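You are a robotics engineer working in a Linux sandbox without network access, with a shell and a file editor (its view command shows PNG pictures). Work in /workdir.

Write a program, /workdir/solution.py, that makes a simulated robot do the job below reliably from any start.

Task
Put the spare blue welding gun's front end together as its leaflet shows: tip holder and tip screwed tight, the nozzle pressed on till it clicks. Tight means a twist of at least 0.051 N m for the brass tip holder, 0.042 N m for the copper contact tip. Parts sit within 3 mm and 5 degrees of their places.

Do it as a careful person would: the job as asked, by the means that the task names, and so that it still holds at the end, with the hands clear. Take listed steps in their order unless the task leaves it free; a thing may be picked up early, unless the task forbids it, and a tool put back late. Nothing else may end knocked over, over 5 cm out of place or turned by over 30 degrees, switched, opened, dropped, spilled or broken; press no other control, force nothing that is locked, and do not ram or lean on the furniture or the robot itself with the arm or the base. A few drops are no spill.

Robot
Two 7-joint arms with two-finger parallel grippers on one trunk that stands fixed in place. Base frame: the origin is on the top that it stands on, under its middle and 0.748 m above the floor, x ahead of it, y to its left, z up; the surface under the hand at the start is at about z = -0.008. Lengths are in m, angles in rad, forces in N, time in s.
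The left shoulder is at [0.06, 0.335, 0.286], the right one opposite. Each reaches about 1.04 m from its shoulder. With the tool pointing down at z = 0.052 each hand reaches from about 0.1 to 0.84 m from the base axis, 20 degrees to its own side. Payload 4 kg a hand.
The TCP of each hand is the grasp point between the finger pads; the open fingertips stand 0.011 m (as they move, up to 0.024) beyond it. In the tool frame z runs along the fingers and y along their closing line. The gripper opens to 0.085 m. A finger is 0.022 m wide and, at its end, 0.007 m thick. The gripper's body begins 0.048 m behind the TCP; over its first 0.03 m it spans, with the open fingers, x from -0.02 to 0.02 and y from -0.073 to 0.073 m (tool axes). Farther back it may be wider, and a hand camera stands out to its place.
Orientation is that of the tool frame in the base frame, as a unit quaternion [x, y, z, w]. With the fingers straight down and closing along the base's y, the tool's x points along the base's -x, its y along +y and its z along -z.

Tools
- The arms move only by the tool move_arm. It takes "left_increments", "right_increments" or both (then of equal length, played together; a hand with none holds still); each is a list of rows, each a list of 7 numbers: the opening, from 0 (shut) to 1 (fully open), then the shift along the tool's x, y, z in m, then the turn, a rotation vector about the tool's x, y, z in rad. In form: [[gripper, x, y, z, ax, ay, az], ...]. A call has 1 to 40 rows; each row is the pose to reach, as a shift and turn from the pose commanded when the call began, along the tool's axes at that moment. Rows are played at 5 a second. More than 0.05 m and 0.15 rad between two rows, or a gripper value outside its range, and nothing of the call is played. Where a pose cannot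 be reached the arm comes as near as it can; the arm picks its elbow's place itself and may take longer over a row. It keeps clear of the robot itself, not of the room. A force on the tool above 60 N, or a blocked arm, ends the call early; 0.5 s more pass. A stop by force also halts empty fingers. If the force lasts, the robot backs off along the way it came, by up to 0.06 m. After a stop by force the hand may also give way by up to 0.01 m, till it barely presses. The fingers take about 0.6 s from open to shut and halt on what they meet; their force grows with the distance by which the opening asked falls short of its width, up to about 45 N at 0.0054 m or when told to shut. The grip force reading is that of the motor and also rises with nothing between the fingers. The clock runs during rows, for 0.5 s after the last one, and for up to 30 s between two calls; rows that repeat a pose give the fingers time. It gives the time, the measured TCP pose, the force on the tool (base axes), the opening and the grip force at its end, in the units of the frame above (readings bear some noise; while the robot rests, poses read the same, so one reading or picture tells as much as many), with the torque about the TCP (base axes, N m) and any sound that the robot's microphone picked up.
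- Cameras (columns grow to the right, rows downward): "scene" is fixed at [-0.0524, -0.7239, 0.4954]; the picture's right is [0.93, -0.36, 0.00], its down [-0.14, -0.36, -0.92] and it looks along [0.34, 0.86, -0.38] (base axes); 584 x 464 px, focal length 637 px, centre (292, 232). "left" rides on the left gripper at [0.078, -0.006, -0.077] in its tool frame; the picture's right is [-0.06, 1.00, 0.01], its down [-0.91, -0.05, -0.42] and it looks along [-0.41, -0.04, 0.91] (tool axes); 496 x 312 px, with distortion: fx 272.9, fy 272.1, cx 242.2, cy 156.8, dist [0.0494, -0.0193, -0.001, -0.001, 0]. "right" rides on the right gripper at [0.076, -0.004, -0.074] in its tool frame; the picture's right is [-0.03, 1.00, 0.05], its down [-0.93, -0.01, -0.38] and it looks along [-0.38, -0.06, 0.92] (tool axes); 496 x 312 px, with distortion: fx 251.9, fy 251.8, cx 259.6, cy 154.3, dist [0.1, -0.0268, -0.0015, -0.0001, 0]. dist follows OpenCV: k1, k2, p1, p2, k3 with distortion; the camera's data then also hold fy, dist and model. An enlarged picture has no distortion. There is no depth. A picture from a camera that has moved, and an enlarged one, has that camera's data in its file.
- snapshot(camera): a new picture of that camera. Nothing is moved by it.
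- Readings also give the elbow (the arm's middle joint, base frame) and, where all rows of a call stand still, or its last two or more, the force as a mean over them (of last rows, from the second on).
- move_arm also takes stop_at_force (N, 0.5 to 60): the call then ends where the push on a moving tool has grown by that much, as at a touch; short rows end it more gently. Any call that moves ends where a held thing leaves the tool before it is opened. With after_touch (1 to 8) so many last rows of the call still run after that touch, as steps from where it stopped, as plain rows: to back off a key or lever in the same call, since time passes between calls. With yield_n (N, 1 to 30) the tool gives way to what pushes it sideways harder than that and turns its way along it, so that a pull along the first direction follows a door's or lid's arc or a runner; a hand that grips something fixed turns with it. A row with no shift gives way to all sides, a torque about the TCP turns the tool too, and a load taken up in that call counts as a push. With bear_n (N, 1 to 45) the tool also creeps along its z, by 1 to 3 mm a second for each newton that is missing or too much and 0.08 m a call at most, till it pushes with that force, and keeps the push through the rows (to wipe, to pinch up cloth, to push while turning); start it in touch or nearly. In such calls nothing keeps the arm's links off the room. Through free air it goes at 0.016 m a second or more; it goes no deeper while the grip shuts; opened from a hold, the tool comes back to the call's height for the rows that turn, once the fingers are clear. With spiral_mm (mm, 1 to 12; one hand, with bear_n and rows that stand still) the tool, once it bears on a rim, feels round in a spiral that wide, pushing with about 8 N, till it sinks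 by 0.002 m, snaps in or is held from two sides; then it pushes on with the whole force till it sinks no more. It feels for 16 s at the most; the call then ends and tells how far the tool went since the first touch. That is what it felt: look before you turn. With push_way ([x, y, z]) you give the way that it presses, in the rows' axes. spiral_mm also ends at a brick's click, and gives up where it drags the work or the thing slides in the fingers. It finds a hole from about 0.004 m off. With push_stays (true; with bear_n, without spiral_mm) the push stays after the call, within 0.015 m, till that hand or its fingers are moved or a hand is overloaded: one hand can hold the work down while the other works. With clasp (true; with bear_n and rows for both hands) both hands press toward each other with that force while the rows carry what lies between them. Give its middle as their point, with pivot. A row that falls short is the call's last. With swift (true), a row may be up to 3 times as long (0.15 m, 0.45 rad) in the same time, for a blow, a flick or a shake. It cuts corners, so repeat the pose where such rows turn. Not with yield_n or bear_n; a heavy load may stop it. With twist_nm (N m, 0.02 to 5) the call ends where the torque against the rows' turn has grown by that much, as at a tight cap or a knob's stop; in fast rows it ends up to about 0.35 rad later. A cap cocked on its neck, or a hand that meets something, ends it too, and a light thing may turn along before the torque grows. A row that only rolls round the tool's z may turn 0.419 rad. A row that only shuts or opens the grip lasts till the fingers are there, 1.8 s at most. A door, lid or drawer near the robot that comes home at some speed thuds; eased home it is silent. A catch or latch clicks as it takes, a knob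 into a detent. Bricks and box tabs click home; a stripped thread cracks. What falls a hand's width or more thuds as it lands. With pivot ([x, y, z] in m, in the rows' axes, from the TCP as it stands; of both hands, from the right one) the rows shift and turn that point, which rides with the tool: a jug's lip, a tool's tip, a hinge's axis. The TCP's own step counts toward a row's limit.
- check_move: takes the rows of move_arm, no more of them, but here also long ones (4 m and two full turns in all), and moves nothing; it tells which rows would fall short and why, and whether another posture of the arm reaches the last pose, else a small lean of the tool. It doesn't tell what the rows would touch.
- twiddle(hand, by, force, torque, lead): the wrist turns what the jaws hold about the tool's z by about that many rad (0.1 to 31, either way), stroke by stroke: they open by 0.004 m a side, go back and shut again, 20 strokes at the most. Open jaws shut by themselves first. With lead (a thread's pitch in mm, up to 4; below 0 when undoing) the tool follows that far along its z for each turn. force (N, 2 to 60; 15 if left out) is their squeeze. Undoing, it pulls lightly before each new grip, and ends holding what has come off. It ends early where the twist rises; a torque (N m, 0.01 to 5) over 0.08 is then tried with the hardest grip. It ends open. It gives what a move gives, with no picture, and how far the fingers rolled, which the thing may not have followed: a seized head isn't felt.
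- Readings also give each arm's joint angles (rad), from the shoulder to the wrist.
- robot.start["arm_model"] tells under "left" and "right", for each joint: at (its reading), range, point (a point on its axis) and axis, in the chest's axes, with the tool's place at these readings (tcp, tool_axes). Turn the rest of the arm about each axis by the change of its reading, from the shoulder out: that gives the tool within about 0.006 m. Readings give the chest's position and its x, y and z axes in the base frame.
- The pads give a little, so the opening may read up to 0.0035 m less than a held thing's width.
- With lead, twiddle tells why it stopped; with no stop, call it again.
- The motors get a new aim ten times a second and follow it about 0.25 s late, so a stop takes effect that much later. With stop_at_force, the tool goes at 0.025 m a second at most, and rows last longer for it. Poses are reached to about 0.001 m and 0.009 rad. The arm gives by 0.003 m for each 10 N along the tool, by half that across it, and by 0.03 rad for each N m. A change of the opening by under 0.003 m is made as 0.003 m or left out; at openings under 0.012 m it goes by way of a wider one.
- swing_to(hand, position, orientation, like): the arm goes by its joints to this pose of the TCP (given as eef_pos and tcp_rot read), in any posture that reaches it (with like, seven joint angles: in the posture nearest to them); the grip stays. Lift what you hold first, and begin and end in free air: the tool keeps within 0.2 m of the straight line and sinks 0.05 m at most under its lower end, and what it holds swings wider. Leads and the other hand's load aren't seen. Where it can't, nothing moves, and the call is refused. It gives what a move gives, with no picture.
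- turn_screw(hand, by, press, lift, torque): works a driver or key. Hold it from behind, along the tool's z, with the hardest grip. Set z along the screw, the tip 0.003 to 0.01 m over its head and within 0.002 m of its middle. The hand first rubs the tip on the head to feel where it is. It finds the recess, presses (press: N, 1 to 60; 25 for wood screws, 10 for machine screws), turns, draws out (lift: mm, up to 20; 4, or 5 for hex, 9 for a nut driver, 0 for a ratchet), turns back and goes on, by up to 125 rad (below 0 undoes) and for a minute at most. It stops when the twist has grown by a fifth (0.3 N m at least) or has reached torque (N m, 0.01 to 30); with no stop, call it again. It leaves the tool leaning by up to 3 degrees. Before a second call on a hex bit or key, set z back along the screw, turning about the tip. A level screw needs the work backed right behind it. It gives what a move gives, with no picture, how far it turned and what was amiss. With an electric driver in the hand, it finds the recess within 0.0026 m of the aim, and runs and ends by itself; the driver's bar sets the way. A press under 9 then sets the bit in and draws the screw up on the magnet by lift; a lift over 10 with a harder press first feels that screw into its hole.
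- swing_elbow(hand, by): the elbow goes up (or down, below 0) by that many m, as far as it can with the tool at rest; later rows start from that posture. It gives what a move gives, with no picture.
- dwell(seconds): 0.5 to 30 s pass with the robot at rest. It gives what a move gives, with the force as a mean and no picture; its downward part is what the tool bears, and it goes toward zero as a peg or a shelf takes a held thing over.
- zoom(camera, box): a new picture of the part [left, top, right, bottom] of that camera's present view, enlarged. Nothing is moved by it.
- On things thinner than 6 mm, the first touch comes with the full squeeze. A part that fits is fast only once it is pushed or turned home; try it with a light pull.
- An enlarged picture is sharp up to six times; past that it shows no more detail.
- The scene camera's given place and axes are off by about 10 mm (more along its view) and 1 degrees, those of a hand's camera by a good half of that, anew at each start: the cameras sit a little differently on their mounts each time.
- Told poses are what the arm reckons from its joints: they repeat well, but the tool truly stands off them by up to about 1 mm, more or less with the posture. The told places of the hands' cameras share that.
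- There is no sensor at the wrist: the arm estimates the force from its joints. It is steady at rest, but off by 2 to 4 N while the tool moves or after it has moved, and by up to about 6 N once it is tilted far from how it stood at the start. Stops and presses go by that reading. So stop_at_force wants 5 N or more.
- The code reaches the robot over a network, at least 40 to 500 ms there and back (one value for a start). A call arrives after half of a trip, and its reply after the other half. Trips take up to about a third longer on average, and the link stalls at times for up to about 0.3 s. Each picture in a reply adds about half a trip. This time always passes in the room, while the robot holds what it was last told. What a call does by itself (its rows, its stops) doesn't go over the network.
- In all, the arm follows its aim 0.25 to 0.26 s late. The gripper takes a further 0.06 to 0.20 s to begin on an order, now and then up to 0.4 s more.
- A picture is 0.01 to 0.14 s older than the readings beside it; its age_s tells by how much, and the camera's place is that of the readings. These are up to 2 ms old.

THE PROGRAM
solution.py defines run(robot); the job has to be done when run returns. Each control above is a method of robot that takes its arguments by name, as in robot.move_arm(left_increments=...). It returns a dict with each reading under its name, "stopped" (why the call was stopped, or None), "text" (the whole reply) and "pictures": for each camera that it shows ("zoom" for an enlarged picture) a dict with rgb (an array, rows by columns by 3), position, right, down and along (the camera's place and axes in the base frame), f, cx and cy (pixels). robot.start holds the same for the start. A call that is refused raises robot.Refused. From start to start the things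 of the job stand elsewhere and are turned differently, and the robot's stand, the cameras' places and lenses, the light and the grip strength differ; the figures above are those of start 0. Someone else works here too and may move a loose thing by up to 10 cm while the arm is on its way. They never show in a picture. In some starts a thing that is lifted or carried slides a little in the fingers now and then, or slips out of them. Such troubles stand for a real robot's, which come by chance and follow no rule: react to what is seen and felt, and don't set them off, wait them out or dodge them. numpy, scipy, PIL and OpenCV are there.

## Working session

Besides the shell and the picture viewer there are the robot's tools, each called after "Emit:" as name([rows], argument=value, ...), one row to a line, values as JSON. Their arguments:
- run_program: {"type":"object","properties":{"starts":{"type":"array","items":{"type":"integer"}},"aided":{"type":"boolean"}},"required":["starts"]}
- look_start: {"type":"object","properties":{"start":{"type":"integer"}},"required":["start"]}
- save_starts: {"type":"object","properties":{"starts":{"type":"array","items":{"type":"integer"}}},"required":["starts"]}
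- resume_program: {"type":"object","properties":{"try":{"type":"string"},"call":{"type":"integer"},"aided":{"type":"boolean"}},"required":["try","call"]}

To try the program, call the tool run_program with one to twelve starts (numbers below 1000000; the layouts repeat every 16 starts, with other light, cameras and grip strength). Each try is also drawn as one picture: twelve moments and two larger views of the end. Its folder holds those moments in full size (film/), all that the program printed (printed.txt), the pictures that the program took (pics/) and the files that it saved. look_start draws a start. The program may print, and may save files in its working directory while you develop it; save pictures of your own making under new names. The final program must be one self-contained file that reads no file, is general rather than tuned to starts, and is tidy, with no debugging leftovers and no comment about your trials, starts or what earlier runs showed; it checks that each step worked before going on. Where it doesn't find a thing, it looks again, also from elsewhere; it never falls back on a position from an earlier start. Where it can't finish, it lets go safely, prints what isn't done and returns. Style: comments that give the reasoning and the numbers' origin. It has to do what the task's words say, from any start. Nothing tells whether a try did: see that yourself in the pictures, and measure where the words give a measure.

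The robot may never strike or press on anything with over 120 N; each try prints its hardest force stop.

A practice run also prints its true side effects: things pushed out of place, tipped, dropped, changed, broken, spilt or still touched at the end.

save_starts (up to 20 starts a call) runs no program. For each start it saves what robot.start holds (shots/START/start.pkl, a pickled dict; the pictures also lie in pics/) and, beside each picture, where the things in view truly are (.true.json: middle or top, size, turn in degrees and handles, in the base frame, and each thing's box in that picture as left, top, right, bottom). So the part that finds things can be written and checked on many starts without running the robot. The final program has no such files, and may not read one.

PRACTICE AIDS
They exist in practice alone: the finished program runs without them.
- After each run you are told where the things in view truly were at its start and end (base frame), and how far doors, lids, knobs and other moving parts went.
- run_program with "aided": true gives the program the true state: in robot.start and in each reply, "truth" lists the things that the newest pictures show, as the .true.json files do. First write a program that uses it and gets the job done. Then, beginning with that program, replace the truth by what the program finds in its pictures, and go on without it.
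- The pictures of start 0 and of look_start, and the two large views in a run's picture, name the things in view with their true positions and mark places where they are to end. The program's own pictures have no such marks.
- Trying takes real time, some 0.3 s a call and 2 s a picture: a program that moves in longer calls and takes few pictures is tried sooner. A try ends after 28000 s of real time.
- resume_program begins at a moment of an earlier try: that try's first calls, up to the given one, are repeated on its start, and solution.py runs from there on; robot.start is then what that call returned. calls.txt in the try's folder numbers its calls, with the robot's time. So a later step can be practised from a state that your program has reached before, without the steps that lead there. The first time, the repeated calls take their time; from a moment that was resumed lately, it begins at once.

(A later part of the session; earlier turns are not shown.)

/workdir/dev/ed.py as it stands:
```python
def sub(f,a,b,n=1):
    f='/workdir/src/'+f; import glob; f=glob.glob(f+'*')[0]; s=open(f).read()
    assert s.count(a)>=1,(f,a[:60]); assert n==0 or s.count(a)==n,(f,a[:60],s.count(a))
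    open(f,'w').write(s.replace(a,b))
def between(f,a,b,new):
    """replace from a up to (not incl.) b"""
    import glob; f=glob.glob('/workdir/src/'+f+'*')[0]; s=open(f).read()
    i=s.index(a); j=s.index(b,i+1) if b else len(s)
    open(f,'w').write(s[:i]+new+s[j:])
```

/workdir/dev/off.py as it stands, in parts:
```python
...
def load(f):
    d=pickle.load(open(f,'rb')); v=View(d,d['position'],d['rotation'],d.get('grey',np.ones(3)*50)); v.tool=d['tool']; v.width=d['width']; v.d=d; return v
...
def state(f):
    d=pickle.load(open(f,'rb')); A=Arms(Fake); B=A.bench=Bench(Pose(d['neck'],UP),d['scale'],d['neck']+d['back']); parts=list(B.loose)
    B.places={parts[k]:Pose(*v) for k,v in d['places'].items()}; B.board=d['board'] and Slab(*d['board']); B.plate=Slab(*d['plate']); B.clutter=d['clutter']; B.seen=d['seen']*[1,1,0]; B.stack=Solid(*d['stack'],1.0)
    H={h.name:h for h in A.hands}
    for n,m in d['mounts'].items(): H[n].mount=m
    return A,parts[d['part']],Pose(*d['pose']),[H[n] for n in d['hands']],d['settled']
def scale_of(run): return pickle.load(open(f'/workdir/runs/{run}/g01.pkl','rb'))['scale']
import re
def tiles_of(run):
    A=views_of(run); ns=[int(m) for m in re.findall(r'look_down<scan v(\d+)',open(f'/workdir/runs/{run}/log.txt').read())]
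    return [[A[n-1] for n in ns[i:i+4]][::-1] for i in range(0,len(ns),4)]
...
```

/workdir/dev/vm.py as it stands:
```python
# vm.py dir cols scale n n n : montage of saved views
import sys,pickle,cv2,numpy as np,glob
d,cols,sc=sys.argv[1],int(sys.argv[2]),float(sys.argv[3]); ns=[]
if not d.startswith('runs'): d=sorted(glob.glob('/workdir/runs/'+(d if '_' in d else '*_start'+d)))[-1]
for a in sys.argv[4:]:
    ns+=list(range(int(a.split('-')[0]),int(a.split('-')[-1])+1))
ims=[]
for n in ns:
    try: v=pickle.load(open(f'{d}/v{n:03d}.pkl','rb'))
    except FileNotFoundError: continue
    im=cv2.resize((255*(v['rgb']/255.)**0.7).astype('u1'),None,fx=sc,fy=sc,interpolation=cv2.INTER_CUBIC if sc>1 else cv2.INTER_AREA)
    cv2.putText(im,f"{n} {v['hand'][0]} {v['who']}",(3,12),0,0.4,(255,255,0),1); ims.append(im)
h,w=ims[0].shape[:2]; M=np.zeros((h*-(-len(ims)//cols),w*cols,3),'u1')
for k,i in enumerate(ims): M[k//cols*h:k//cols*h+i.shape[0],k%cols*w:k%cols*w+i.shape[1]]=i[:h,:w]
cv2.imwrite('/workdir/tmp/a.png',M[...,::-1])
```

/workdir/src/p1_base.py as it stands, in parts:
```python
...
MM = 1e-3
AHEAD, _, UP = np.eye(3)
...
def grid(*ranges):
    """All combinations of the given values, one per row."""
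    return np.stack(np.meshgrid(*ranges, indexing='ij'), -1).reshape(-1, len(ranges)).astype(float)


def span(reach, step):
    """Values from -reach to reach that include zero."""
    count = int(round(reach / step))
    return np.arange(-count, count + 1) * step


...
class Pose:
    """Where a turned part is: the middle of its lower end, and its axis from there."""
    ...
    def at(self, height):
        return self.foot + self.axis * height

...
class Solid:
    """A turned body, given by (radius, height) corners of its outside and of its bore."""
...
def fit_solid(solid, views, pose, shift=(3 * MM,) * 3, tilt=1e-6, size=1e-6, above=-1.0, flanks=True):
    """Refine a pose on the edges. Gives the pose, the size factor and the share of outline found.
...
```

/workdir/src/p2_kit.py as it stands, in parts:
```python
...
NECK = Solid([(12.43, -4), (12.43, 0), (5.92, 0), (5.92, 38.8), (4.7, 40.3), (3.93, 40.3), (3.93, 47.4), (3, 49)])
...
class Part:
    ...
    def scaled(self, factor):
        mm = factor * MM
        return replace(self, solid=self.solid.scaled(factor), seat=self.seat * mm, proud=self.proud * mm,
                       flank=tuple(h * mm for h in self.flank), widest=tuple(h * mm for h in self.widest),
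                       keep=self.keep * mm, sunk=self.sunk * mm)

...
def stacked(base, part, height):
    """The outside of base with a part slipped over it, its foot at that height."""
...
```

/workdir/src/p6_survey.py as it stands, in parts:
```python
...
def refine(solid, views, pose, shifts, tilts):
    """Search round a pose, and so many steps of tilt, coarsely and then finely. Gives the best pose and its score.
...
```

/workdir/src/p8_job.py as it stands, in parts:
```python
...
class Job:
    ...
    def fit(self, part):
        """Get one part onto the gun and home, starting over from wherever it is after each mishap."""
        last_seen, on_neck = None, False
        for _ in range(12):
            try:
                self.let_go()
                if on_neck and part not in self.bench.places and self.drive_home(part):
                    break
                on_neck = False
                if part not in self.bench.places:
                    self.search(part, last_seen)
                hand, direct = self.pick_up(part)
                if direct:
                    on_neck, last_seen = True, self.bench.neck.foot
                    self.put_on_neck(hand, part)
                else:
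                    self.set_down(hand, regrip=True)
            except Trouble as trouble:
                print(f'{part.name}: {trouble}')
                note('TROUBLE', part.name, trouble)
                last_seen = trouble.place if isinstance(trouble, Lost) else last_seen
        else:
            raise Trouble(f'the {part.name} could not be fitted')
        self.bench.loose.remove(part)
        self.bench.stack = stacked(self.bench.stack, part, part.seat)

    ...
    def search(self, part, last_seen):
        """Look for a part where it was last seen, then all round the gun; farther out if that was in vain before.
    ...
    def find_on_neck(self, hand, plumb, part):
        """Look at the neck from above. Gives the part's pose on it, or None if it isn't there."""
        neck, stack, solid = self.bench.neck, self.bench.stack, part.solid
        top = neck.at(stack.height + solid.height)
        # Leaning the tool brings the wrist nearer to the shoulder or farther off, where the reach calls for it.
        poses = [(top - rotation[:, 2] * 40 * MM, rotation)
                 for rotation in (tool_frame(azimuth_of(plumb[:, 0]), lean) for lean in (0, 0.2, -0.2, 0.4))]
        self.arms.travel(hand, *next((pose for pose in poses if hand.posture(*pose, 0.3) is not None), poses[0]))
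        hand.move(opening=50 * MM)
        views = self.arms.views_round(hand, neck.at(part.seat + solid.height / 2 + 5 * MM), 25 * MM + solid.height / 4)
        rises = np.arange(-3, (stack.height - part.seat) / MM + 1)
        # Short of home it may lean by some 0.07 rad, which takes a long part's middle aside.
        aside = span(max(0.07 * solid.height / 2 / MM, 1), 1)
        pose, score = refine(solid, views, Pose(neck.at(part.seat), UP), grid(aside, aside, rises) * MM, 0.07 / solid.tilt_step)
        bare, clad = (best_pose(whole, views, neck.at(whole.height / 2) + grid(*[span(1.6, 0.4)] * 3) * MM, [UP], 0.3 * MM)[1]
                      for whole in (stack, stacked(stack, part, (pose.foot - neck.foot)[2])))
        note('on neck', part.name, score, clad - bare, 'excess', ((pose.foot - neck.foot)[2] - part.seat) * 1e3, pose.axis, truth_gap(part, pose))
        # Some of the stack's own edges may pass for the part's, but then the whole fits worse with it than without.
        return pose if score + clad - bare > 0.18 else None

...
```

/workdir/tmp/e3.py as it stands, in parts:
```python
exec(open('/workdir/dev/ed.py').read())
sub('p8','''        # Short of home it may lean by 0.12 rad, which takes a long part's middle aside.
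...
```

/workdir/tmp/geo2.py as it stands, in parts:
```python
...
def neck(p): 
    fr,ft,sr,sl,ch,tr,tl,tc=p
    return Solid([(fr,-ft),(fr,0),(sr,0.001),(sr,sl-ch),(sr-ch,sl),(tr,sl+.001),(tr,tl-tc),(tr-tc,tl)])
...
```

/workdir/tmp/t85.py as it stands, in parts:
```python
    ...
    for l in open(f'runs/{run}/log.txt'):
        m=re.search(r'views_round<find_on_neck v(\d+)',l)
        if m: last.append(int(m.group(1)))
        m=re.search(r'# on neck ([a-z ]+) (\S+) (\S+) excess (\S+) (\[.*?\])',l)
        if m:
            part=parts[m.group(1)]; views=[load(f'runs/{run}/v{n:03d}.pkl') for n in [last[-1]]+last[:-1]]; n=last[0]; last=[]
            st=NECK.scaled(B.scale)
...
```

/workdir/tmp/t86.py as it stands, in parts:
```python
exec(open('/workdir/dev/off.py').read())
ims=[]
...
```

View /workdir/tmp/a.png

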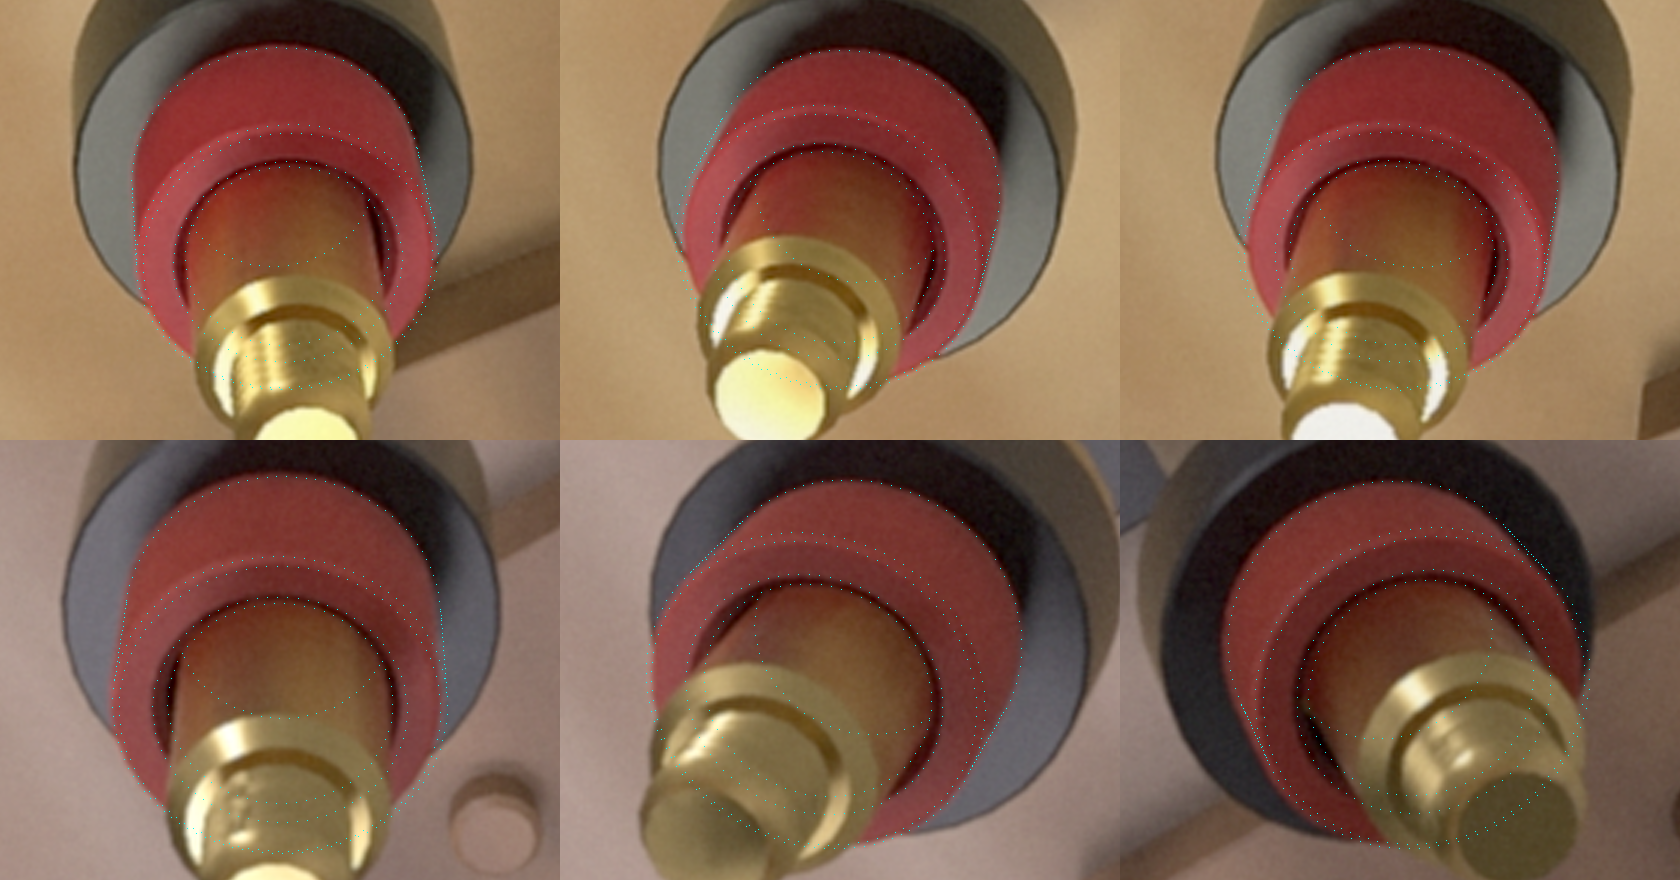

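```bash
cd /workdir && cat > tmp/t87.py <<'E'
exec(open('/workdir/dev/off.py').read())
import os
R=[]
runs=[d[5:] for d in sorted(glob.glob('runs/04[2-3]_start*')) if os.path.exists(d+'/g01.pkl')]
for run in runs[int(sys.argv[1])::2]:
    A=state(f'runs/{run}/g01.pkl')[0]; B=A.bench; parts={p.name:p for p in B.loose}; last=[]; L={}
    for l in open(f'runs/{run}/log.txt'):
        m=re.search(r'views_round<find_on_neck v(\d+)',l)
        if m: last.append(int(m.group(1)))
        m=re.search(r'# on neck ([a-z ]+) (\S+) (\S+) excess (\S+) (\[.*?\])',l)
        if m:
            if float(m.group(2))+float(m.group(3))>.18: L[m.group(1)]=last
            last=[]
    for name,last in L.items():
            part=parts[name]; s=part.solid; views=[load(f'runs/{run}/v{n:03d}.pkl') for n in [last[-1]]+last[:-1]]
            st=NECK.scaled(B.scale)
            for p in B.loose[:B.loose.index(part)]: st=stacked(st,p,p.seat)
            p,_=refine(s,views,Pose(B.neck.at(part.seat),UP),grid(span(1,1),span(1,1),np.arange(-3,10))*MM,.4)
            f=fit_solid(s,views,p)[0]; so=Solid(s.outer,s.bore[-1:] if len(s.bore) else (),1.0); g=fit_solid(so,views,p)[0]
            nk=fit_solid(st,views,refine(stacked(st,part,part.seat),views,B.neck,grid(span(2,1),span(2,1),span(2,1))*MM,0)[0],above=part.seat+s.height+1*MM)[0] if st.height>part.seat+s.height+2*MM else B.neck
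            e=lambda q:((q.foot-B.neck.foot)[2]-part.seat)*1e3
            R.append((name,e(p),e(f),e(g),(nk.foot-B.neck.foot)[2]*1e3))
pickle.dump(R,open(f'tmp/r{sys.argv[1]}.pkl','wb'))
E
(python3 tmp/t87.py 0 &  python3 tmp/t87.py 1; wait); python3 -c "
import pickle,numpy as np
np.set_printoptions(linewidth=200,suppress=True)
R=pickle.load(open('tmp/r0.pkl','rb'))+pickle.load(open('tmp/r1.pkl','rb'))
for n in dict.fromkeys(r[0] for r in R):
    a=np.array([r[1:] for r in R if r[0]==n]); a=np.c_[a,a[:,1]-a[:,3]]; print(n,len(a),'mean',a.mean(0).round(1),'sd',a.std(0).round(2),'max',a.max(0).round(1),'min',a.min(0).round(1))"
```

```text
heat shield 20 mean [-0.1  0.2  0.2 -0.1  0.3] sd [0.64 0.55 0.55 0.43 0.17] max [1.2 1.4 1.5 0.8 0.7] min [-1.4 -1.5 -1.5 -1.4 -0.1]
insulator 20 mean [ 0.3  0.4  0.4 -0.   0.5] sd [0.74 0.49 0.48 0.41 0.11] max [2.6 1.4 1.4 0.8 0.7] min [-1.2 -0.5 -0.5 -0.7  0.2]
spring 20 mean [-0.   0.1  0.1 -0.   0.1] sd [0.62 0.55 0.55 0.45 0.17] max [1.  1.2 1.2 0.9 0.4] min [-1.2 -1.  -1.  -0.9 -0.2]
tip holder 20 mean [-0.3 -0.2 -0.2  0.  -0.2] sd [0.51 0.38 0.39 0.   0.38] max [0.6 0.5 0.5 0.  0.5] min [-1.6 -1.  -1.   0.  -1. ]
diffuser 20 mean [-0.1 -0.1 -0.1 -0.2  0.1] sd [0.55 0.43 0.43 0.38 0.12] max [0.8 0.8 0.8 0.7 0.2] min [-1.  -1.1 -1.1 -1.  -0.3]
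contact tip 19 mean [-0.  -0.1 -0.1  0.  -0.1] sd [0.23 0.32 0.32 0.   0.32] max [0.4 0.6 0.6 0.  0.6] min [-0.6 -0.6 -0.6  0.  -0.6]
nozzle 17 mean [0.5 0.5 0.5 0.  0.5] sd [0.57 0.44 0.44 0.   0.44] max [1.8 1.3 1.3 0.  1.3] min [-0.4 -0.2 -0.2  0.  -0.2]
```

```bash
cd /workdir && cat > tmp/e4.py <<'E'
exec(open('/workdir/dev/ed.py').read())
sub('p8','return pose if score + clad - bare > 0.18 else None','return fit_solid(solid, views, pose)[0] if score + clad - bare > 0.14 else None')
sub('p8','''                on_neck = False
                if part not in self.bench.places:
                    self.search(part, last_seen)
''','''                if part not in self.bench.places:
                    self.search(part, last_seen)
                on_neck = False
''')
E
python3 tmp/e4.py; cat tmp/t71.py; grep -n "measure_hold\|# hold\|# slid\|TROUBLE\|DROPPED\|# lowered\|# grasp" runs/043_start172/log.txt | sed -n '/contact tip/,$p' | cut -c1-170
```

```text
import sys
exec(open('dev/off.py').read())
from multiprocessing import Pool
cases=[]
for d in sorted(glob.glob('runs/02[789]_*')+glob.glob('runs/03[0-5]_*')+glob.glob('runs/041_*')):
    try: L=open(d+'/log.txt').read().split('\n')
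    except: continue
    for a,b in zip(L,L[1:]):
        if '# hold spring' in b and 'unseen' not in b: cases.append((d,int(re.search(r'v(\d+)$',a.strip()).group(1))))
def one(c):
    d,n=c
    try: v=load(f'{d}/v{n:03d}.pkl')
    except: return None
    part=KIT[2].scaled(scale_of(d[5:])); solid=part.solid
    mid=v.d['target']; t=np.array(v.d['truth']['spring']['centre'])
    if np.linalg.norm(mid-t)>3*MM: return None
    closing=v.tool[1][:,1]; out=[]
    zs=span(10,.25)
    sc=np.array([best_pose(solid,[v],mid+UP*z*MM+span(.6,.3)[:,None]*MM*closing,[turn(s*closing)@UP for s in (0,)],sl*MM)[1] for sl in (.25,.5) for z in zs]).reshape(2,-1)
    return d[5:],n,[(zs[s.argmax()],round(s.max(),2),round(s[np.abs(zs)<=1.5].max(),2),round(s[np.abs(zs)>3].max(),2)) for s in sc],((mid-t)*1e3).round(1)
with Pool(8) as p: R=[r for r in p.map(one,cases) if r]
print(len(R))
for k in (0,1):
    A=np.array([r[2][k] for r in R]); print(np.sort(A[:,0])); print(np.percentile(A[:,1],[0,5,50]),np.sort(A[:,3]/A[:,2]).round(2)[-12:],np.median(A[:,3]/A[:,2]))
480:  # grasp contact tip right cost 0.4769 room 0.9788 w 0.0108 0.0188 az 0.7854 lean -0.1396 mid [ 4.1874  0.     19.3338] True
494:  # grasp contact tip right cost 0.4839 room 0.9665 w 0.0108 0.0188 az 0.9133 lean -0.1396 mid [ 6.1874  0.     18.3338] True
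502:  # DROPPED contact tip [0.2855 0.0724 0.2666]
505:  # TROUBLE contact tip it slipped out of the fingers
531:  # TROUBLE contact tip there is no room for the fingers round it
547:  # grasp contact tip right cost 8.4037 room 0.3149 w 0.0334 0.0431 az -0.8998 lean -0.3142 mid [ 4. -0. 21.] False
561:  # grasp contact tip right cost 8.8385 room 0.2669 w 0.0334 0.0431 az -0.9055 lean -0.3142 mid [ 4.  0. 21.] False
568:  # TROUBLE contact tip the fingers did not close on it
586:  # grasp contact tip right cost 7.131 room 0.283 w 0.0108 0.0231 az -1.1943 lean -0.3142 mid [ 3.2576 -0.2092 22.2412] False
600:  # grasp contact tip right cost 5.3285 room 0.5977 w 0.0108 0.0271 az -1.1881 lean -0.3142 mid [ 5.2594 -0.2092 21.2466] False
606:  # grasp contact tip left cost 2.2509 room 0.4836 w 0.0108 0.0188 az -2.4233 lean 0.3142 mid [ 3.2809 -0.     23.4162] True
614:  # grasp contact tip left cost 2.2509 room 0.4836 w 0.0108 0.0188 az -2.4233 lean 0.3142 mid [ 3.2809 -0.     23.4162] True
634:  # grasp contact tip left cost 2.0548 room 0.4808 w 0.0108 0.0188 az -2.4093 lean 0.3142 mid [ 3.2722 -0.     23.4423] True
650:513 zoom l measure_hold<put_on_neck v163
651:  # hold contact tip [1.0438 0.     0.5419] 0.0034 toolgap [-1.   0.4 -1. ] tilt 1
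654:516 zoom l measure_hold<put_on_neck v164
655:  # hold contact tip [-6.6289 -0.      5.0783] 0.2691 toolgap [-1.5  0.  -1.4] tilt 1
656:  # slid toolgap [-8.1  0.   3.6] tilt 1
658:518 zoom l measure_hold<put_on_neck v165
659:  # hold contact tip [ 0.5322 -0.     -0.2614] 0.0067 toolgap [-8.4  0.2  4.3] tilt 15
661:  # lowered contact tip short 9.7551 gap [-1.7 -3.4  7.4] tilt 17
663:  # TROUBLE contact tip in this grip it cannot be brought to the neck
671:  # grasp contact tip right cost 1.4558 room 0.7999 w 0.0108 0.0188 az -0.8339 lean 0.1396 mid [ 3.3338 -0.     22.1874] True
691:  # grasp contact tip right cost 1.4033 room 0.8454 w 0.0108 0.0188 az -0.838 lean 0.1396 mid [ 3.3312 -0.     22.2048] True
709:559 zoom r measure_hold<put_on_neck v172
710:  # hold contact tip [-0.2471  0.      0.092 ] 0.0096 toolgap [ 0.7  0.6 -0.5] tilt 1
713:562 zoom r measure_hold<put_on_neck v173
714:  # hold contact tip [-0.0126  0.      0.0095] 0.0083 toolgap [ 0.5 -0.2  0. ] tilt 1
716:  # lowered contact tip short -0.3302 gap [-0.2 -0.6 -0.6] tilt 0
748:  # grasp nozzle right cost 0.2975 room 1.0 w 0.0269 0.0349 az 0.7854 lean 0.0 mid [ 0.      0.     22.4613] True
762:  # grasp nozzle right cost 0.296 room 1.0 w 0.0269 0.0349 az 0.8206 lean 0.0 mid [-0.     -0.     22.4613] True
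768:  # DROPPED nozzle [ 0.2797 -0.0658  0.1045]
772:  # TROUBLE nozzle it slipped out of the fingers
787:  # grasp nozzle right cost 0.2974 room 1.0 w 0.0269 0.0349 az 0.7854 lean 0.0 mid [ 0.      0.     22.4613] True
801:  # grasp nozzle right cost 0.2949 room 1.0 w 0.0269 0.0349 az 0.8942 lean 0.0 mid [ 0.     -0.     22.4613] True
817:643 zoom r measure_hold<put_on_neck v194
818:  # hold nozzle [-9.9903 -0.      5.4685] 0.0319 toolgap [  1.1  -0.2 -22.1] tilt 0
819:  # slid toolgap [ -8.9  -0.2 -16.6] tilt 0
821:645 zoom r measure_hold<put_on_neck v195
822:  # hold nozzle [1.3357 0.     7.4018] 0.2765 toolgap [ -8.7  -0.3 -16.6] tilt 4
823:  # slid toolgap [-7.3 -0.3 -9.2] tilt 4
826:648 zoom r measure_hold<put_on_neck v196
827:  # hold nozzle [ 1.5903  0.     -5.7869] -0.0085 toolgap [-10.9   0.8  -9.1] tilt 11
828:  # slid toolgap [ -9.3   0.8 -14.9] tilt 11
830:650 zoom r measure_hold<put_on_neck v197
831:  # hold nozzle [-0.6603  0.     -0.8564] 0.0102 toolgap [ -8.8   0.8 -15.4] tilt 11
833:  # lowered nozzle short 55.4956 gap [-1.4 -4.3 16.9] tilt 10
845:662 zoom r measure_hold<put_on_neck v201
846:  # hold nozzle [ 3.3286 -0.     -7.5119] -0.0714 toolgap [ -9.4   0.6 -14.6] tilt 10
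847:  # slid toolgap [ -6.1   0.6 -22.1] tilt 10
849:664 zoom r measure_hold<put_on_neck v202
850:  # hold nozzle [-5.3157  0.     -6.5   ] 0.1177 toolgap [ -6.7   0.3 -22.9] tilt 7
851:  # slid toolgap [-12.    0.3 -29.4] tilt 7
853:666 zoom r measure_hold<put_on_neck v203
854:  # hold nozzle [ 3.2955 -0.     10.4117] -0.0393 toolgap [-12.1   0.4 -28.8] tilt 12
855:  # slid toolgap [ -8.8   0.4 -18.4] tilt 12
858:669 zoom r measure_hold<put_on_neck v204
859:  # hold nozzle [-2.8956  0.      5.3353] -0.0088 toolgap [ -8.9   0.8 -19.1] tilt 9
860:  # slid toolgap [-11.8   0.8 -13.7] tilt 9
863:  # lowered nozzle short 39.6725 gap [ 2.6 -2.8 21.1] tilt 7
876:682 zoom r measure_hold<put_on_neck v208
877:  # hold nozzle [ 0.8038  0.     -4.2437] -0.0146 toolgap [-12.4   0.7 -13.2] tilt 7
878:  # slid toolgap [-11.6   0.7 -17.5] tilt 7
880:684 zoom r measure_hold<put_on_neck v209
881:  # hold nozzle [ 0.1162 -0.      0.1085] 0.0071 toolgap [-11.6  -0.4 -18. ] tilt 7
884:  # lowered nozzle short 18.1148 gap [ 2.1 -4.9 20.5] tilt 6
```

```bash
cd /workdir && sed -n 783,818p runs/043_start172/log.txt | cut -c1-170; python3 dev/vm.py runs/043_start172 3 1.0 163-165 194-196
```

```text
619 zoom r look_down<scan v186
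  # pegs 1.9965 [0.8 0.8 0. ]
620 zoom r confirm<scan v187
  # confirm nozzle 0 0.4661 0.9992 0.4848 [ 0.2805 -0.0672  0.0597] [0. 0. 1.] gap [ 1.5 -0.2  1.7] tilt 0
  # grasp nozzle right cost 0.2974 room 1.0 w 0.0269 0.0349 az 0.7854 lean 0.0 mid [ 0.      0.     22.4613] True
  # plan 28 True 2.8375
621 1403.5 move_ r travel<pick_up  [265.7, -15.5, 359.7] F [0.7, -0.4, -3.1] w 35.2  
622 1406.4 swing r travel<pick_up  [280.7, -67.4, 163.3] F [2.4, 0.7, -0.6] w 35.2  
623 1407.5 move_ r travel<pick_up  [280.7, -67.2, 163.2] F [2.0, 1.1, -0.6] w 35.2  
624 1409.3 move_ r views_round<measure_part  [287.4, -117.1, 163.6] F [2.3, 2.6, -2.3] w 35.2  
625 zoom r views_round<measure_part v188
626 1411.6 move_ r views_round<measure_part  [230.8, -60.3, 163.5] F [4.0, 0.3, 0.5] w 35.2  
627 zoom r views_round<measure_part v189
628 1413.5 move_ r views_round<measure_part  [281.0, -67.3, 163.2] F [-1.4, 1.0, -1.5] w 35.2  
629 zoom r views_round<measure_part v190
  # measure nozzle 0.4791 [-1.  1.  0.] [0. 0. 1.] gap [0.5 0.8 1.7] tilt 0
  # pegs 1.3141 [0. 0. 0.]
  # fitted gap [0.6 0.6 1.4] tilt 0
  # grasp nozzle right cost 0.2949 room 1.0 w 0.0269 0.0349 az 0.8942 lean 0.0 mid [ 0.     -0.     22.4613] True
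  # plan 29 True 2.6767
630 1418.3 move_ r pick_up<fit  [279.8, -65.9, 163.1] F [2.4, 0.6, 0.1] w 35.2  
631 1422.8 move_ r pick_up<fit {'stop_at_force': 10.0} [279.3, -66.3, 82.0] F [3.3, 1.2, -0.7] w 35.2  
632 1424.9 move_ r pick_up<fit  [279.4, -66.2, 82.2] F [3.3, 1.2, -0.7] w 26.8  
633 1427.4 move_ r pick_up<fit  [279.3, -66.3, 103.8] F [2.7, 1.0, -1.7] w 26.4  
634 1429.5 move_ r travel<put_on_neck  [279.2, -66.8, 223.9] F [2.7, -0.3, -2.8] w 26.4  
635 1431.8 swing r travel<put_on_neck  [278.4, 59.9, 324.9] F [3.4, -1.2, -2.3] w 26.4  
636 1432.9 move_ r travel<put_on_neck  [278.6, 59.6, 325.1] F [3.3, -1.2, -2.2] w 26.4  
637 1434.5 move_ r views_round<measure_neck  [297.9, 13.9, 324.8] F [2.0, 1.7, -1.4] w 26.4  
638 zoom r views_round<measure_neck v191
639 1436.8 move_ r views_round<measure_neck  [228.6, 53.8, 324.9] F [2.8, 1.5, -3.1] w 26.4  
640 zoom r views_round<measure_neck v192
641 1438.9 move_ r views_round<measure_neck  [278.3, 60.0, 324.9] F [-0.2, 0.4, -2.5] w 26.4  
642 zoom r views_round<measure_neck v193
  # neck 0.4418 0.5416 [ 0.4 -0.4 -0.6] [ 0.1849 -0.1337 -0.385 ]
643 zoom r measure_hold<put_on_neck v194
  # hold nozzle [-9.9903 -0.      5.4685] 0.0319 toolgap [  1.1  -0.2 -22.1] tilt 0
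```

View /workdir/tmp/a.png

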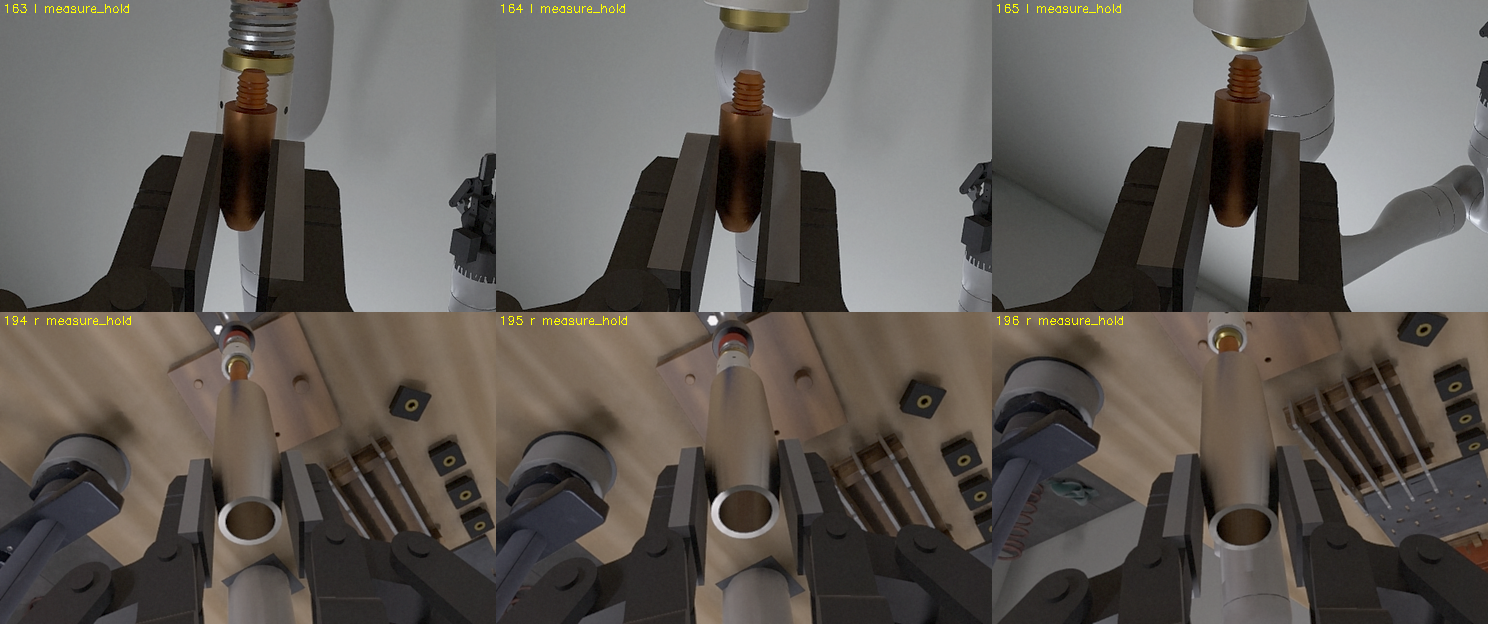

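```bash
cd /workdir && grep -H "# hold" runs/*/log.txt | python3 -c "
import sys,re,numpy as np
seen=set(); n=0
for l in sys.stdin:
    m=re.search(r'runs/(\S+)/log.*hold ([a-z ]+) (\[.*?\]|unseen) ?(\S+)? toolgap \[(.*?)\] tilt (\S+)',l)
    if not m: continue
    n+=1
    g=np.array(m.group(5).split(),float); s=np.array(m.group(3)[1:-1].split(),float) if m.group(3)!='unseen' else np.zeros(3)
    if (np.linalg.norm(g)>3 or np.linalg.norm(s)>4.5 or m.group(3)=='unseen' or abs(float(m.group(4)))>.045) and (m.group(1),m.group(2)) not in seen:
        seen.add((m.group(1),m.group(2))); print(m.group(1),m.group(2),m.group(3) if m.group(3)=='unseen' else s.round(1),m.group(4),'gap',g,m.group(6))
print(n)"; cat src/p7_grasp.py
```

```text
027_start59 spring [-5.3  0.   5.8] 0.0 gap [ 0.8 -0.2  0.9] 0
028_start69 spring [-4.6 -0.   4.2] 0.0 gap [ 2.4  0.5 -1.3] 0
028_start70 spring [-2.7  0.   3.6] -0.0 gap [ 1.  -0.6 -1.4] 0
028_start70 nozzle [ 0.3  0.  13.3] -0.01 gap [  0.5  -0.4 -15.3] 0
028_start76 spring [-7.5 -0.   9.6] -0.0 gap [ 1.3 -0.1 -1.2] 0
029_start69 spring [-3.2  0.   3.2] -0.0 gap [0.4 0.7 0.3] 0
029_start69 tip holder [0.4 0.  0.9] -0.0549 gap [-0.5 -0.5 -0.8] 3
029_start84 nozzle [-0.  -0.  -0.2] 0.0002 gap [ 0.9  0.3 -3.3] 1
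029_start87 spring [-3.   0.   3.5] -0.0 gap [ 0.4  0.3 -0.6] 0
029_start90 nozzle [-0.2  0.   3. ] -0.0001 gap [ 0.6 -1.2 -4.2] 0
029_start91 insulator [ 3.3 -0.   1.9] -0.028 gap [-3.  -0.1 -2.5] 2
029_start95 nozzle [2.4 0.  5.9] -0.1383 gap [ 0.5 -0.1  0.2] 0
032_start107 spring [-2.9  0.   2.8] -0.0 gap [-251.7 -119.1 -129.9] 0
032_start107 tip holder [-1.2 -0.   0.7] 0.0177 gap [-119.7 -107.  -176.6] 97
032_start107 diffuser [-0.5 -0.   0.2] 0.0048 gap [ -88.1 -234.6 -224.2] 0
032_start107 contact tip [-0.7 -0.   0.3] -0.0165 gap [-145.1 -120.9 -217.5] 0
032_start107 nozzle [-0.4 -0.  -0.3] -0.0034 gap [-148.6  -48.8 -234.8] 0
032_start80 contact tip [-1.5 -0.   1.8] 0.006 gap [ 3.1  0.1 -4.1] 1
032_start96 tip holder [ 1.4  0.  -0. ] -0.0557 gap [-1.2  0.5 -0.1] 3
032_start99 spring [-8.6  0.  10.6] 0.0 gap [ 0.5 -0.4 -1.5] 0
032_start99 diffuser [ 5.5 -0.   1.6] -0.2022 gap [ 2.2  0.1 -6.4] 90
035_start104 spring [-2.9  0.   3.4] -0.0 gap [ 0.3  0.2 -1.1] 0
035_start99 tip holder [-0.8 -0.   2.8] -0.001 gap [ 0.9 -0.3 -4. ] 1
035_start99 diffuser [ 3. -0. -2.] -0.2301 gap [ 2.  -0.  -5.3] 90
041_start131 diffuser [ 4.   0.  -2.4] 0.0046 gap [-3.   0.2  0.9] 1
041_start132 spring [-3.6  0.   4.1] -0.0 gap [ 0.1 -0.5 -1.1] 0
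041_start133 spring [-2.4  0.   3.9] -0.0 gap [ 0.9  0.  -0.9] 0
041_start135 spring [-7.6 -0.   5.9] 0.0 gap [0.9 0.3 0.6] 4
041_start135 nozzle [ 0.1 -0.  -0.6] -0.0453 gap [ 0.6 -0.7 -0.6] 2
041_start136 spring [-3.7  0.   4.5] -0.0 gap [ 0.1 -0.1 -0.5] 0
041_start139 spring [-6.2 -0.   6.9] -0.0 gap [ 1.  -0.3  0.4] 0
041_start141 contact tip [ 0.7 -0.   1.9] -0.0245 gap [-0.2  0.  -3.4] 0
041_start99 spring [-3.4  0.   3.4] -0.0 gap [ 1.6 -0.1 -0.7] 0
041_start99 nozzle [-0.5 -0.   3.3] -0.002 gap [ 0.5  0.1 -5.4] 0
042_start140 nozzle [-0.1 -0.   1.1] -0.0072 gap [ 0.5  0.3 -3.3] 0
042_start143 contact tip [-0.9  0.   3.6] -0.0103 gap [ 0.4 -0.4 -3.5] 0
042_start143 nozzle [0.1 0.  2.8] -0.0044 gap [ 0.7 -0.5 -4.3] 0
043_start161 diffuser [-2.8 -0.   0.9] 0.005 gap [ 3.2  0.6 -1.8] 2
043_start162 contact tip [ 4.3  0.  -5.8] 0.1655 gap [ 1.1 -0.7  0.4] 180
043_start163 spring [-1.5  0.  -2. ] 0.0 gap [-0.2  0.3  3. ] 0
043_start166 contact tip [-4.3  0.   8.3] -0.0872 gap [-0.   0.5 -1.3] 180
043_start169 contact tip [-2.4  0.   2.4] -0.0458 gap [ 1.1 -0.8  0.1] 1
043_start172 contact tip [-6.6 -0.   5.1] 0.2691 gap [-1.5  0.  -1.4] 1
043_start172 nozzle [-10.   -0.    5.5] 0.0319 gap [  1.1  -0.2 -22.1] 0
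1035


# ---------------------------------------------------------------- choosing a grip
# The fingers always close along a level line. A part that is held by its sides then has its axis in
# the tool's x-z plane, and some lean of the tool sets it upright, whether it stood or lay before.

PAD = grid([-11, 11], [0], [-13, 24.2]) * MM    # its corners, in the tool frame
LEANS = np.radians([0, 8, -8, 18, -18, 28, -28, 38, -38, 48, 58])    # any more, and camera or wrist meet the bench
CLEARANCE = 4 * MM     # between each open pad and the part
LIFT = 22 * MM         # straight up, this frees the nozzle from its 16 mm peg and the tip from its hole
STAND_BACK = 50 * MM   # from the grip, along the fingers, for the last look at a part
DETOUR = 3.0           # the cost of a grip that doesn't serve at the neck, so that the part must be taken twice


@dataclass(frozen=True, eq=False)
class Grasp:
    hand: Hand
    position: np.ndarray
    rotation: np.ndarray
    pose: Pose         # of the part, counted from the end that is to go onto the neck first
    width: float       # of the part between the pads, once they have turned it flat against them
    breadth: float     # of the part between the pads as it lies
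    opening: float
    direct: bool       # whether the part can go onto the neck in this grip

    def hover(self, part):
        """The TCP's place with the fingertips well short of the part."""
        nearest = ((skin(part.solid, self.pose) - self.position) @ self.rotation[:, 2]).min()
        return self.position - self.rotation[:, 2] * (STAND_BACK + max(10 * MM - nearest, 0))


def pad_reach(held):
    """The height, on a held part, of the pads' lowest corner."""
    return ((PAD - held.foot) @ held.axis).min()


def release_height(part, held):
    """Where on the neck a part is let go. Pads that reach beyond a ring stop short of the one below."""
    return part.seat + part.proud + max(1.5 * MM - pad_reach(held), 0)


def upright_lean(axis):
    """The lean of the tool that sets this axis (in the tool frame) upright."""
    return np.arctan2(axis[0], -axis[2])


def resting_lean(part, axis):
    """The tool's lean for setting down a part with this axis in the tool frame, and by how much it will tip when let go."""
    if abs(axis[1]) > 0.7:
        return 0.0, 0.0
    slant = np.arccos(lying_axes(part.solid, 0.0)[2])
    leans = (upright_lean(axis) + np.array([slant, -slant] + [0] * (not part.sunk)) + np.pi) % (2 * np.pi) - np.pi
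    possible = np.clip(leans, LEANS.min(), LEANS.max())
    return min(zip(possible, np.abs(leans - possible)), key=lambda option: 0.1 * abs(option[0]) + option[1])


def detour(part, axis):
    return DETOUR + 3 * resting_lean(part, axis)[1]


def holds(part, axis, stretch):
    """Poses of a part with this axis in which the pads hold that stretch of its side, or else its ends.

    Each comes with a cost that is near 0 for a firm, central hold.
    """
    if stretch:
        length, centre = stretch[1] - stretch[0], np.mean(stretch)
        contacts = np.linspace(-length / 2, length / 2, 40)[:, None] * axis
    else:
        radius, centre = part.solid.outer[[0, -1], 0].min() - 0.5 * MM, part.solid.height / 2
        contacts, length = heading(np.arange(40) * np.pi / 20) @ frame_round(axis).T * radius, 2 * radius
    middles = grid(span(14, 2), [0], np.arange(6, 34, 1.0)) * MM
    x, _, z = np.moveaxis(middles[:, None] + contacts, 2, 0)
    # A contact counts from 1 mm inside the pad's border, and fully from 4 mm.
    inside = np.minimum(11 * MM - np.abs(x), 24 * MM - z)
    gripped = np.clip((inside - 1 * MM) / (3 * MM), 0, 1).mean(1) * length
    costs = 4 * MM / np.clip(gripped, 1 * MM, 18 * MM) + 1.5 * (gripped < 2.3 * MM)
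    costs += 15 * np.abs(middles[:, 0]) - 2 * middles[:, 2]
    options = [(costs[k], Pose(middles[k] - axis * centre, axis)) for k in np.flatnonzero(gripped > 1.2 * MM)]
    return [option for option in options if stretch != part.flank or pad_reach(option[1]) >= part.keep]


def crowding(room):
    """The cost of having only this share of the room wished; it rises steeply where the hand may brush something."""
    return 2.5 * (1 - room) ** 2 + 8 * max(0.3 - room, 0) if room > 0.03 else np.inf


def strain(hand, space, positions, rotation):
    """A cost for working at these places that grows toward the joints' limits; infinite out of reach."""
    postures = [hand.posture(position, rotation) for position in positions]
    if any(joints is None or not space.clears_forearm(hand, joints) for joints in postures):
        return np.inf
    if any(np.linalg.norm(positions[-1] - place) < 0.04 and np.abs(rotation - axes).max() < 0.15 for place, axes in hand.denied):
        return np.inf
    postures = np.array(postures)
    spare = np.minimum(postures - hand.limits[:, 0], hand.limits[:, 1] - postures).min()
    # With the wrist straight, its first and last joints line up and a small move needs a large turn of both.
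    # With the elbow nearly straight, no reach is left for rising or stepping aside.
    spare = min(spare, np.abs(postures[:, 5]).min(), np.abs(postures[:, 3]).min() - 0.6)
    # A joint that sweeps more than a half turn between two of the places would have to pass its limit.
    sweep = np.ptp(postures, axis=0).max()
    return 2 * max(0.3 - spare, 0) + 0.04 * np.abs(postures[0, [4, 6]]).sum() + (0.2 * sweep if sweep < np.pi else np.inf)


def viewing_place(neck, stack, rotation, front):
    """The TCP's place from which the camera sees a stack past the hand, which reaches that far beyond the TCP."""
    depth = front + abs(rotation[2, 2]) * stack.height / 2 + stack.radius + 20 * MM
    return neck.at(stack.height / 2) - rotation @ [(5 + 20 * max(rotation[2, 0], 0)) * MM, 0, depth]


def plan_mounting(arms, hand, part, held):
    """The cost and the tool's azimuth of the best way to put a part, held like that, on the neck."""
    bench, lean, best = arms.bench, upright_lean(held.axis), (np.inf, None)
    space, boxes = arms.space(hand, without=NECK), bulk(hand, 2 * part.solid.radius, (part, held))
    for azimuth in np.arange(24) * np.pi / 12 if abs(lean) < 1.9 else ():
        rotation = tool_frame(azimuth, lean)
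        places = [bench.neck.at(height) - rotation @ held.foot
                  for height in (release_height(part, held), bench.stack.height + 15 * MM)]
        places.append(viewing_place(bench.neck, bench.stack, rotation, boxes[-1, 4]))
        room = min(space.room(hand.boxes(2 * (part.solid.radius + CLEARANCE)), place, rotation) for place in places)
        room = min(room, space.room(boxes, places[-1], rotation))
        cost = 0.25 * abs(lean) + max(1 - room, 0)
        if room > 0.3 and cost < best[0]:
            best = min(best, (cost + strain(hand, space, places, rotation), azimuth), key=lambda option: option[0])
    return best


def grasp_options(part, pose, hands, settled):
    """Ways to grip a part, whatever stands round it: a cost, the firmest grasp of that kind, and the TCP's place."""
    solid, floor = part.solid, part.floor(pose)
    ways_up = [pose, Pose(pose.at(solid.height), -pose.axis)][:1 + (part.reversible and pose.axis[2] < 0.7)]
    azimuths = azimuth_of(pose.axis) + np.arange(24) * np.pi / 12
    for azimuth, lean, way, stretch in product(azimuths, LEANS, ways_up, {part.flank, part.widest, ()}):
        rotation = tool_frame(azimuth, lean)
        axis = way.axis @ rotation
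        along, across = abs(axis[1]), np.hypot(axis[0], axis[2])
        skew, width = (along, 2 * solid.radius_at(np.mean(stretch))) if stretch else (across, solid.height)
        if skew > 0.3 or width > FULL_OPENING / 2:
            continue
        grips = [(cost, way.foot - rotation @ held.foot) for cost, held in holds(part, axis, stretch)]
        grips = [(cost, position) for cost, position in grips if position[2] + (PAD @ rotation[2]).min() > floor]
        direct = stretch == part.flank
        base = 0.25 * abs(lean) + 3 * skew + (0 if direct else detour(part, axis))
        for (rank, hand), clearance in product(enumerate(hands if grips else ()), (CLEARANCE, CLEARANCE / 2)):
            breadth = 2 * solid.radius * across + solid.height * along
            firmest = min(grips, key=lambda grip: grip[0])[1]
            grasp = Grasp(hand, firmest, rotation, way, width, breadth, breadth + 2 * clearance, direct)
            anew = settled is not None and (rank or np.linalg.norm(turn_vector(settled.T @ rotation)) > 0.13)
            for cost, position in grips:
                yield base + 0.15 * rank + 0.6 * (clearance < CLEARANCE) + 0.4 * anew + cost, grasp, position


def plan_grasp(arms, part, pose, hands, settled=None):
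    """The best grasp of a part, or None. Of the hands, the first is preferred; so is the rotation settled on before."""
    spaces = {hand: arms.space(hand, without=part) for hand in hands}
    mountings, efforts, least, best = {}, {}, np.inf, None
    # The costs that take long to work out are added only for options that may still win.
    for cost, grasp, position in sorted(grasp_options(part, pose, hands, settled), key=lambda option: option[0]):
        if cost >= least:
            break
        hand, rotation, space = grasp.hand, grasp.rotation, spaces[grasp.hand]
        if grasp not in efforts:
            held = grasp.pose.seen_from(grasp.position, rotation)
            key = grasp.direct and (hand, round(upright_lean(held.axis) / 0.1))
            if key not in mountings:
                mounting = plan_mounting(arms, hand, part, held)[0] if grasp.direct else 0
                mountings[key] = mounting if mounting < DETOUR else detour(part, held.axis)
            efforts[grasp] = mountings[key], strain(hand, space, [grasp.position, grasp.hover(part)], rotation)
        cost += sum(efforts[grasp])
        boxes, room = hand.boxes(grasp.opening, grasp.width) if cost < least else None, 1.0
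        for place in (position, position + UP * LIFT):
            if cost + crowding(room) < least:
                room = min(room, space.room(boxes, place, rotation))
        if cost + crowding(room) < least:
            least = cost + crowding(room)
            best = replace(grasp, position=position, direct=grasp.direct and efforts[grasp][0] < DETOUR)
            noted = room
    if best: note('grasp', part.name, best.hand.name, 'cost', least, 'room', noted, 'w', best.width, best.opening, 'az', azimuth_of(best.rotation[:, 0]), 'lean', np.arcsin(best.rotation[2, 0]), 'mid', (pose.at(part.solid.height / 2) - best.position) @ best.rotation * 1e3, best.direct)
    return best


def plan_overhead(arms, height):
    """The hand and the upright rotation that suit work on the neck up to that height best."""
    neck, options = arms.bench.neck, []
    for hand in arms.hands:
        rotation = tool_frame(azimuth_of(neck.foot - hand.shoulder))
        cost = strain(hand, arms.space(hand), [neck.at(height - 0.04), neck.at(height)], rotation)
        options.append((cost + 0.5 * (hand not in arms.at_work), hand, rotation))
    return min(options, key=lambda option: option[0])[1:]


def free_places(arms, hand):
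    """Poses of the TCP, best first, that set the held part on bare bench."""
    bench, (part, held) = arms.bench, hand.load
    space, boxes = arms.space(hand), hand.boxes(hand.width + 2.5 * CLEARANCE)
    # The hand grows wider toward the wrist, so the taller a thing is, the farther it has to be.
    reaches = space.radii + 0.5 * np.minimum(space.points[:, 2] - bench.level, 0.14)
    gaps = np.array([(np.linalg.norm(space.points[:, :2] - spot[:2], axis=1) - reaches).min() for spot in bench.seen])
    merits = np.minimum(gaps, 0.06) - 0.1 * np.linalg.norm(bench.seen - bench.middle, axis=1) - (bench.seen[:, 0] < 0.12)
    lean = resting_lean(part, held.axis)[0]
    for index, swivel in product(peaks(bench.seen, merits, 0.05, 8), np.radians([0, 45, -45, 90, -90, 135, -135, 180])):
        spot = bench.seen[index] + UP * bench.level
        rotation = tool_frame(azimuth_of(spot - hand.shoulder) + swivel, lean)
        middle = spot + UP * part.solid.middle_height((rotation @ held.axis)[2])
        position = middle - rotation @ held.at(part.solid.height / 2)
        # Pads that reach lower than the part stop at the bench, and leave it that little way to settle.
        position[2] = max(position[2], bench.level + 1 * MM - (PAD @ rotation[2]).min())
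        if (gaps[index] > 5 * MM + part.solid.height / 2 and space.room(boxes, position + UP * 5 * MM, rotation) > 0.8
                and strain(hand, space, [position, position + UP * 0.06], rotation) < 0.4):
            yield position, rotation
```

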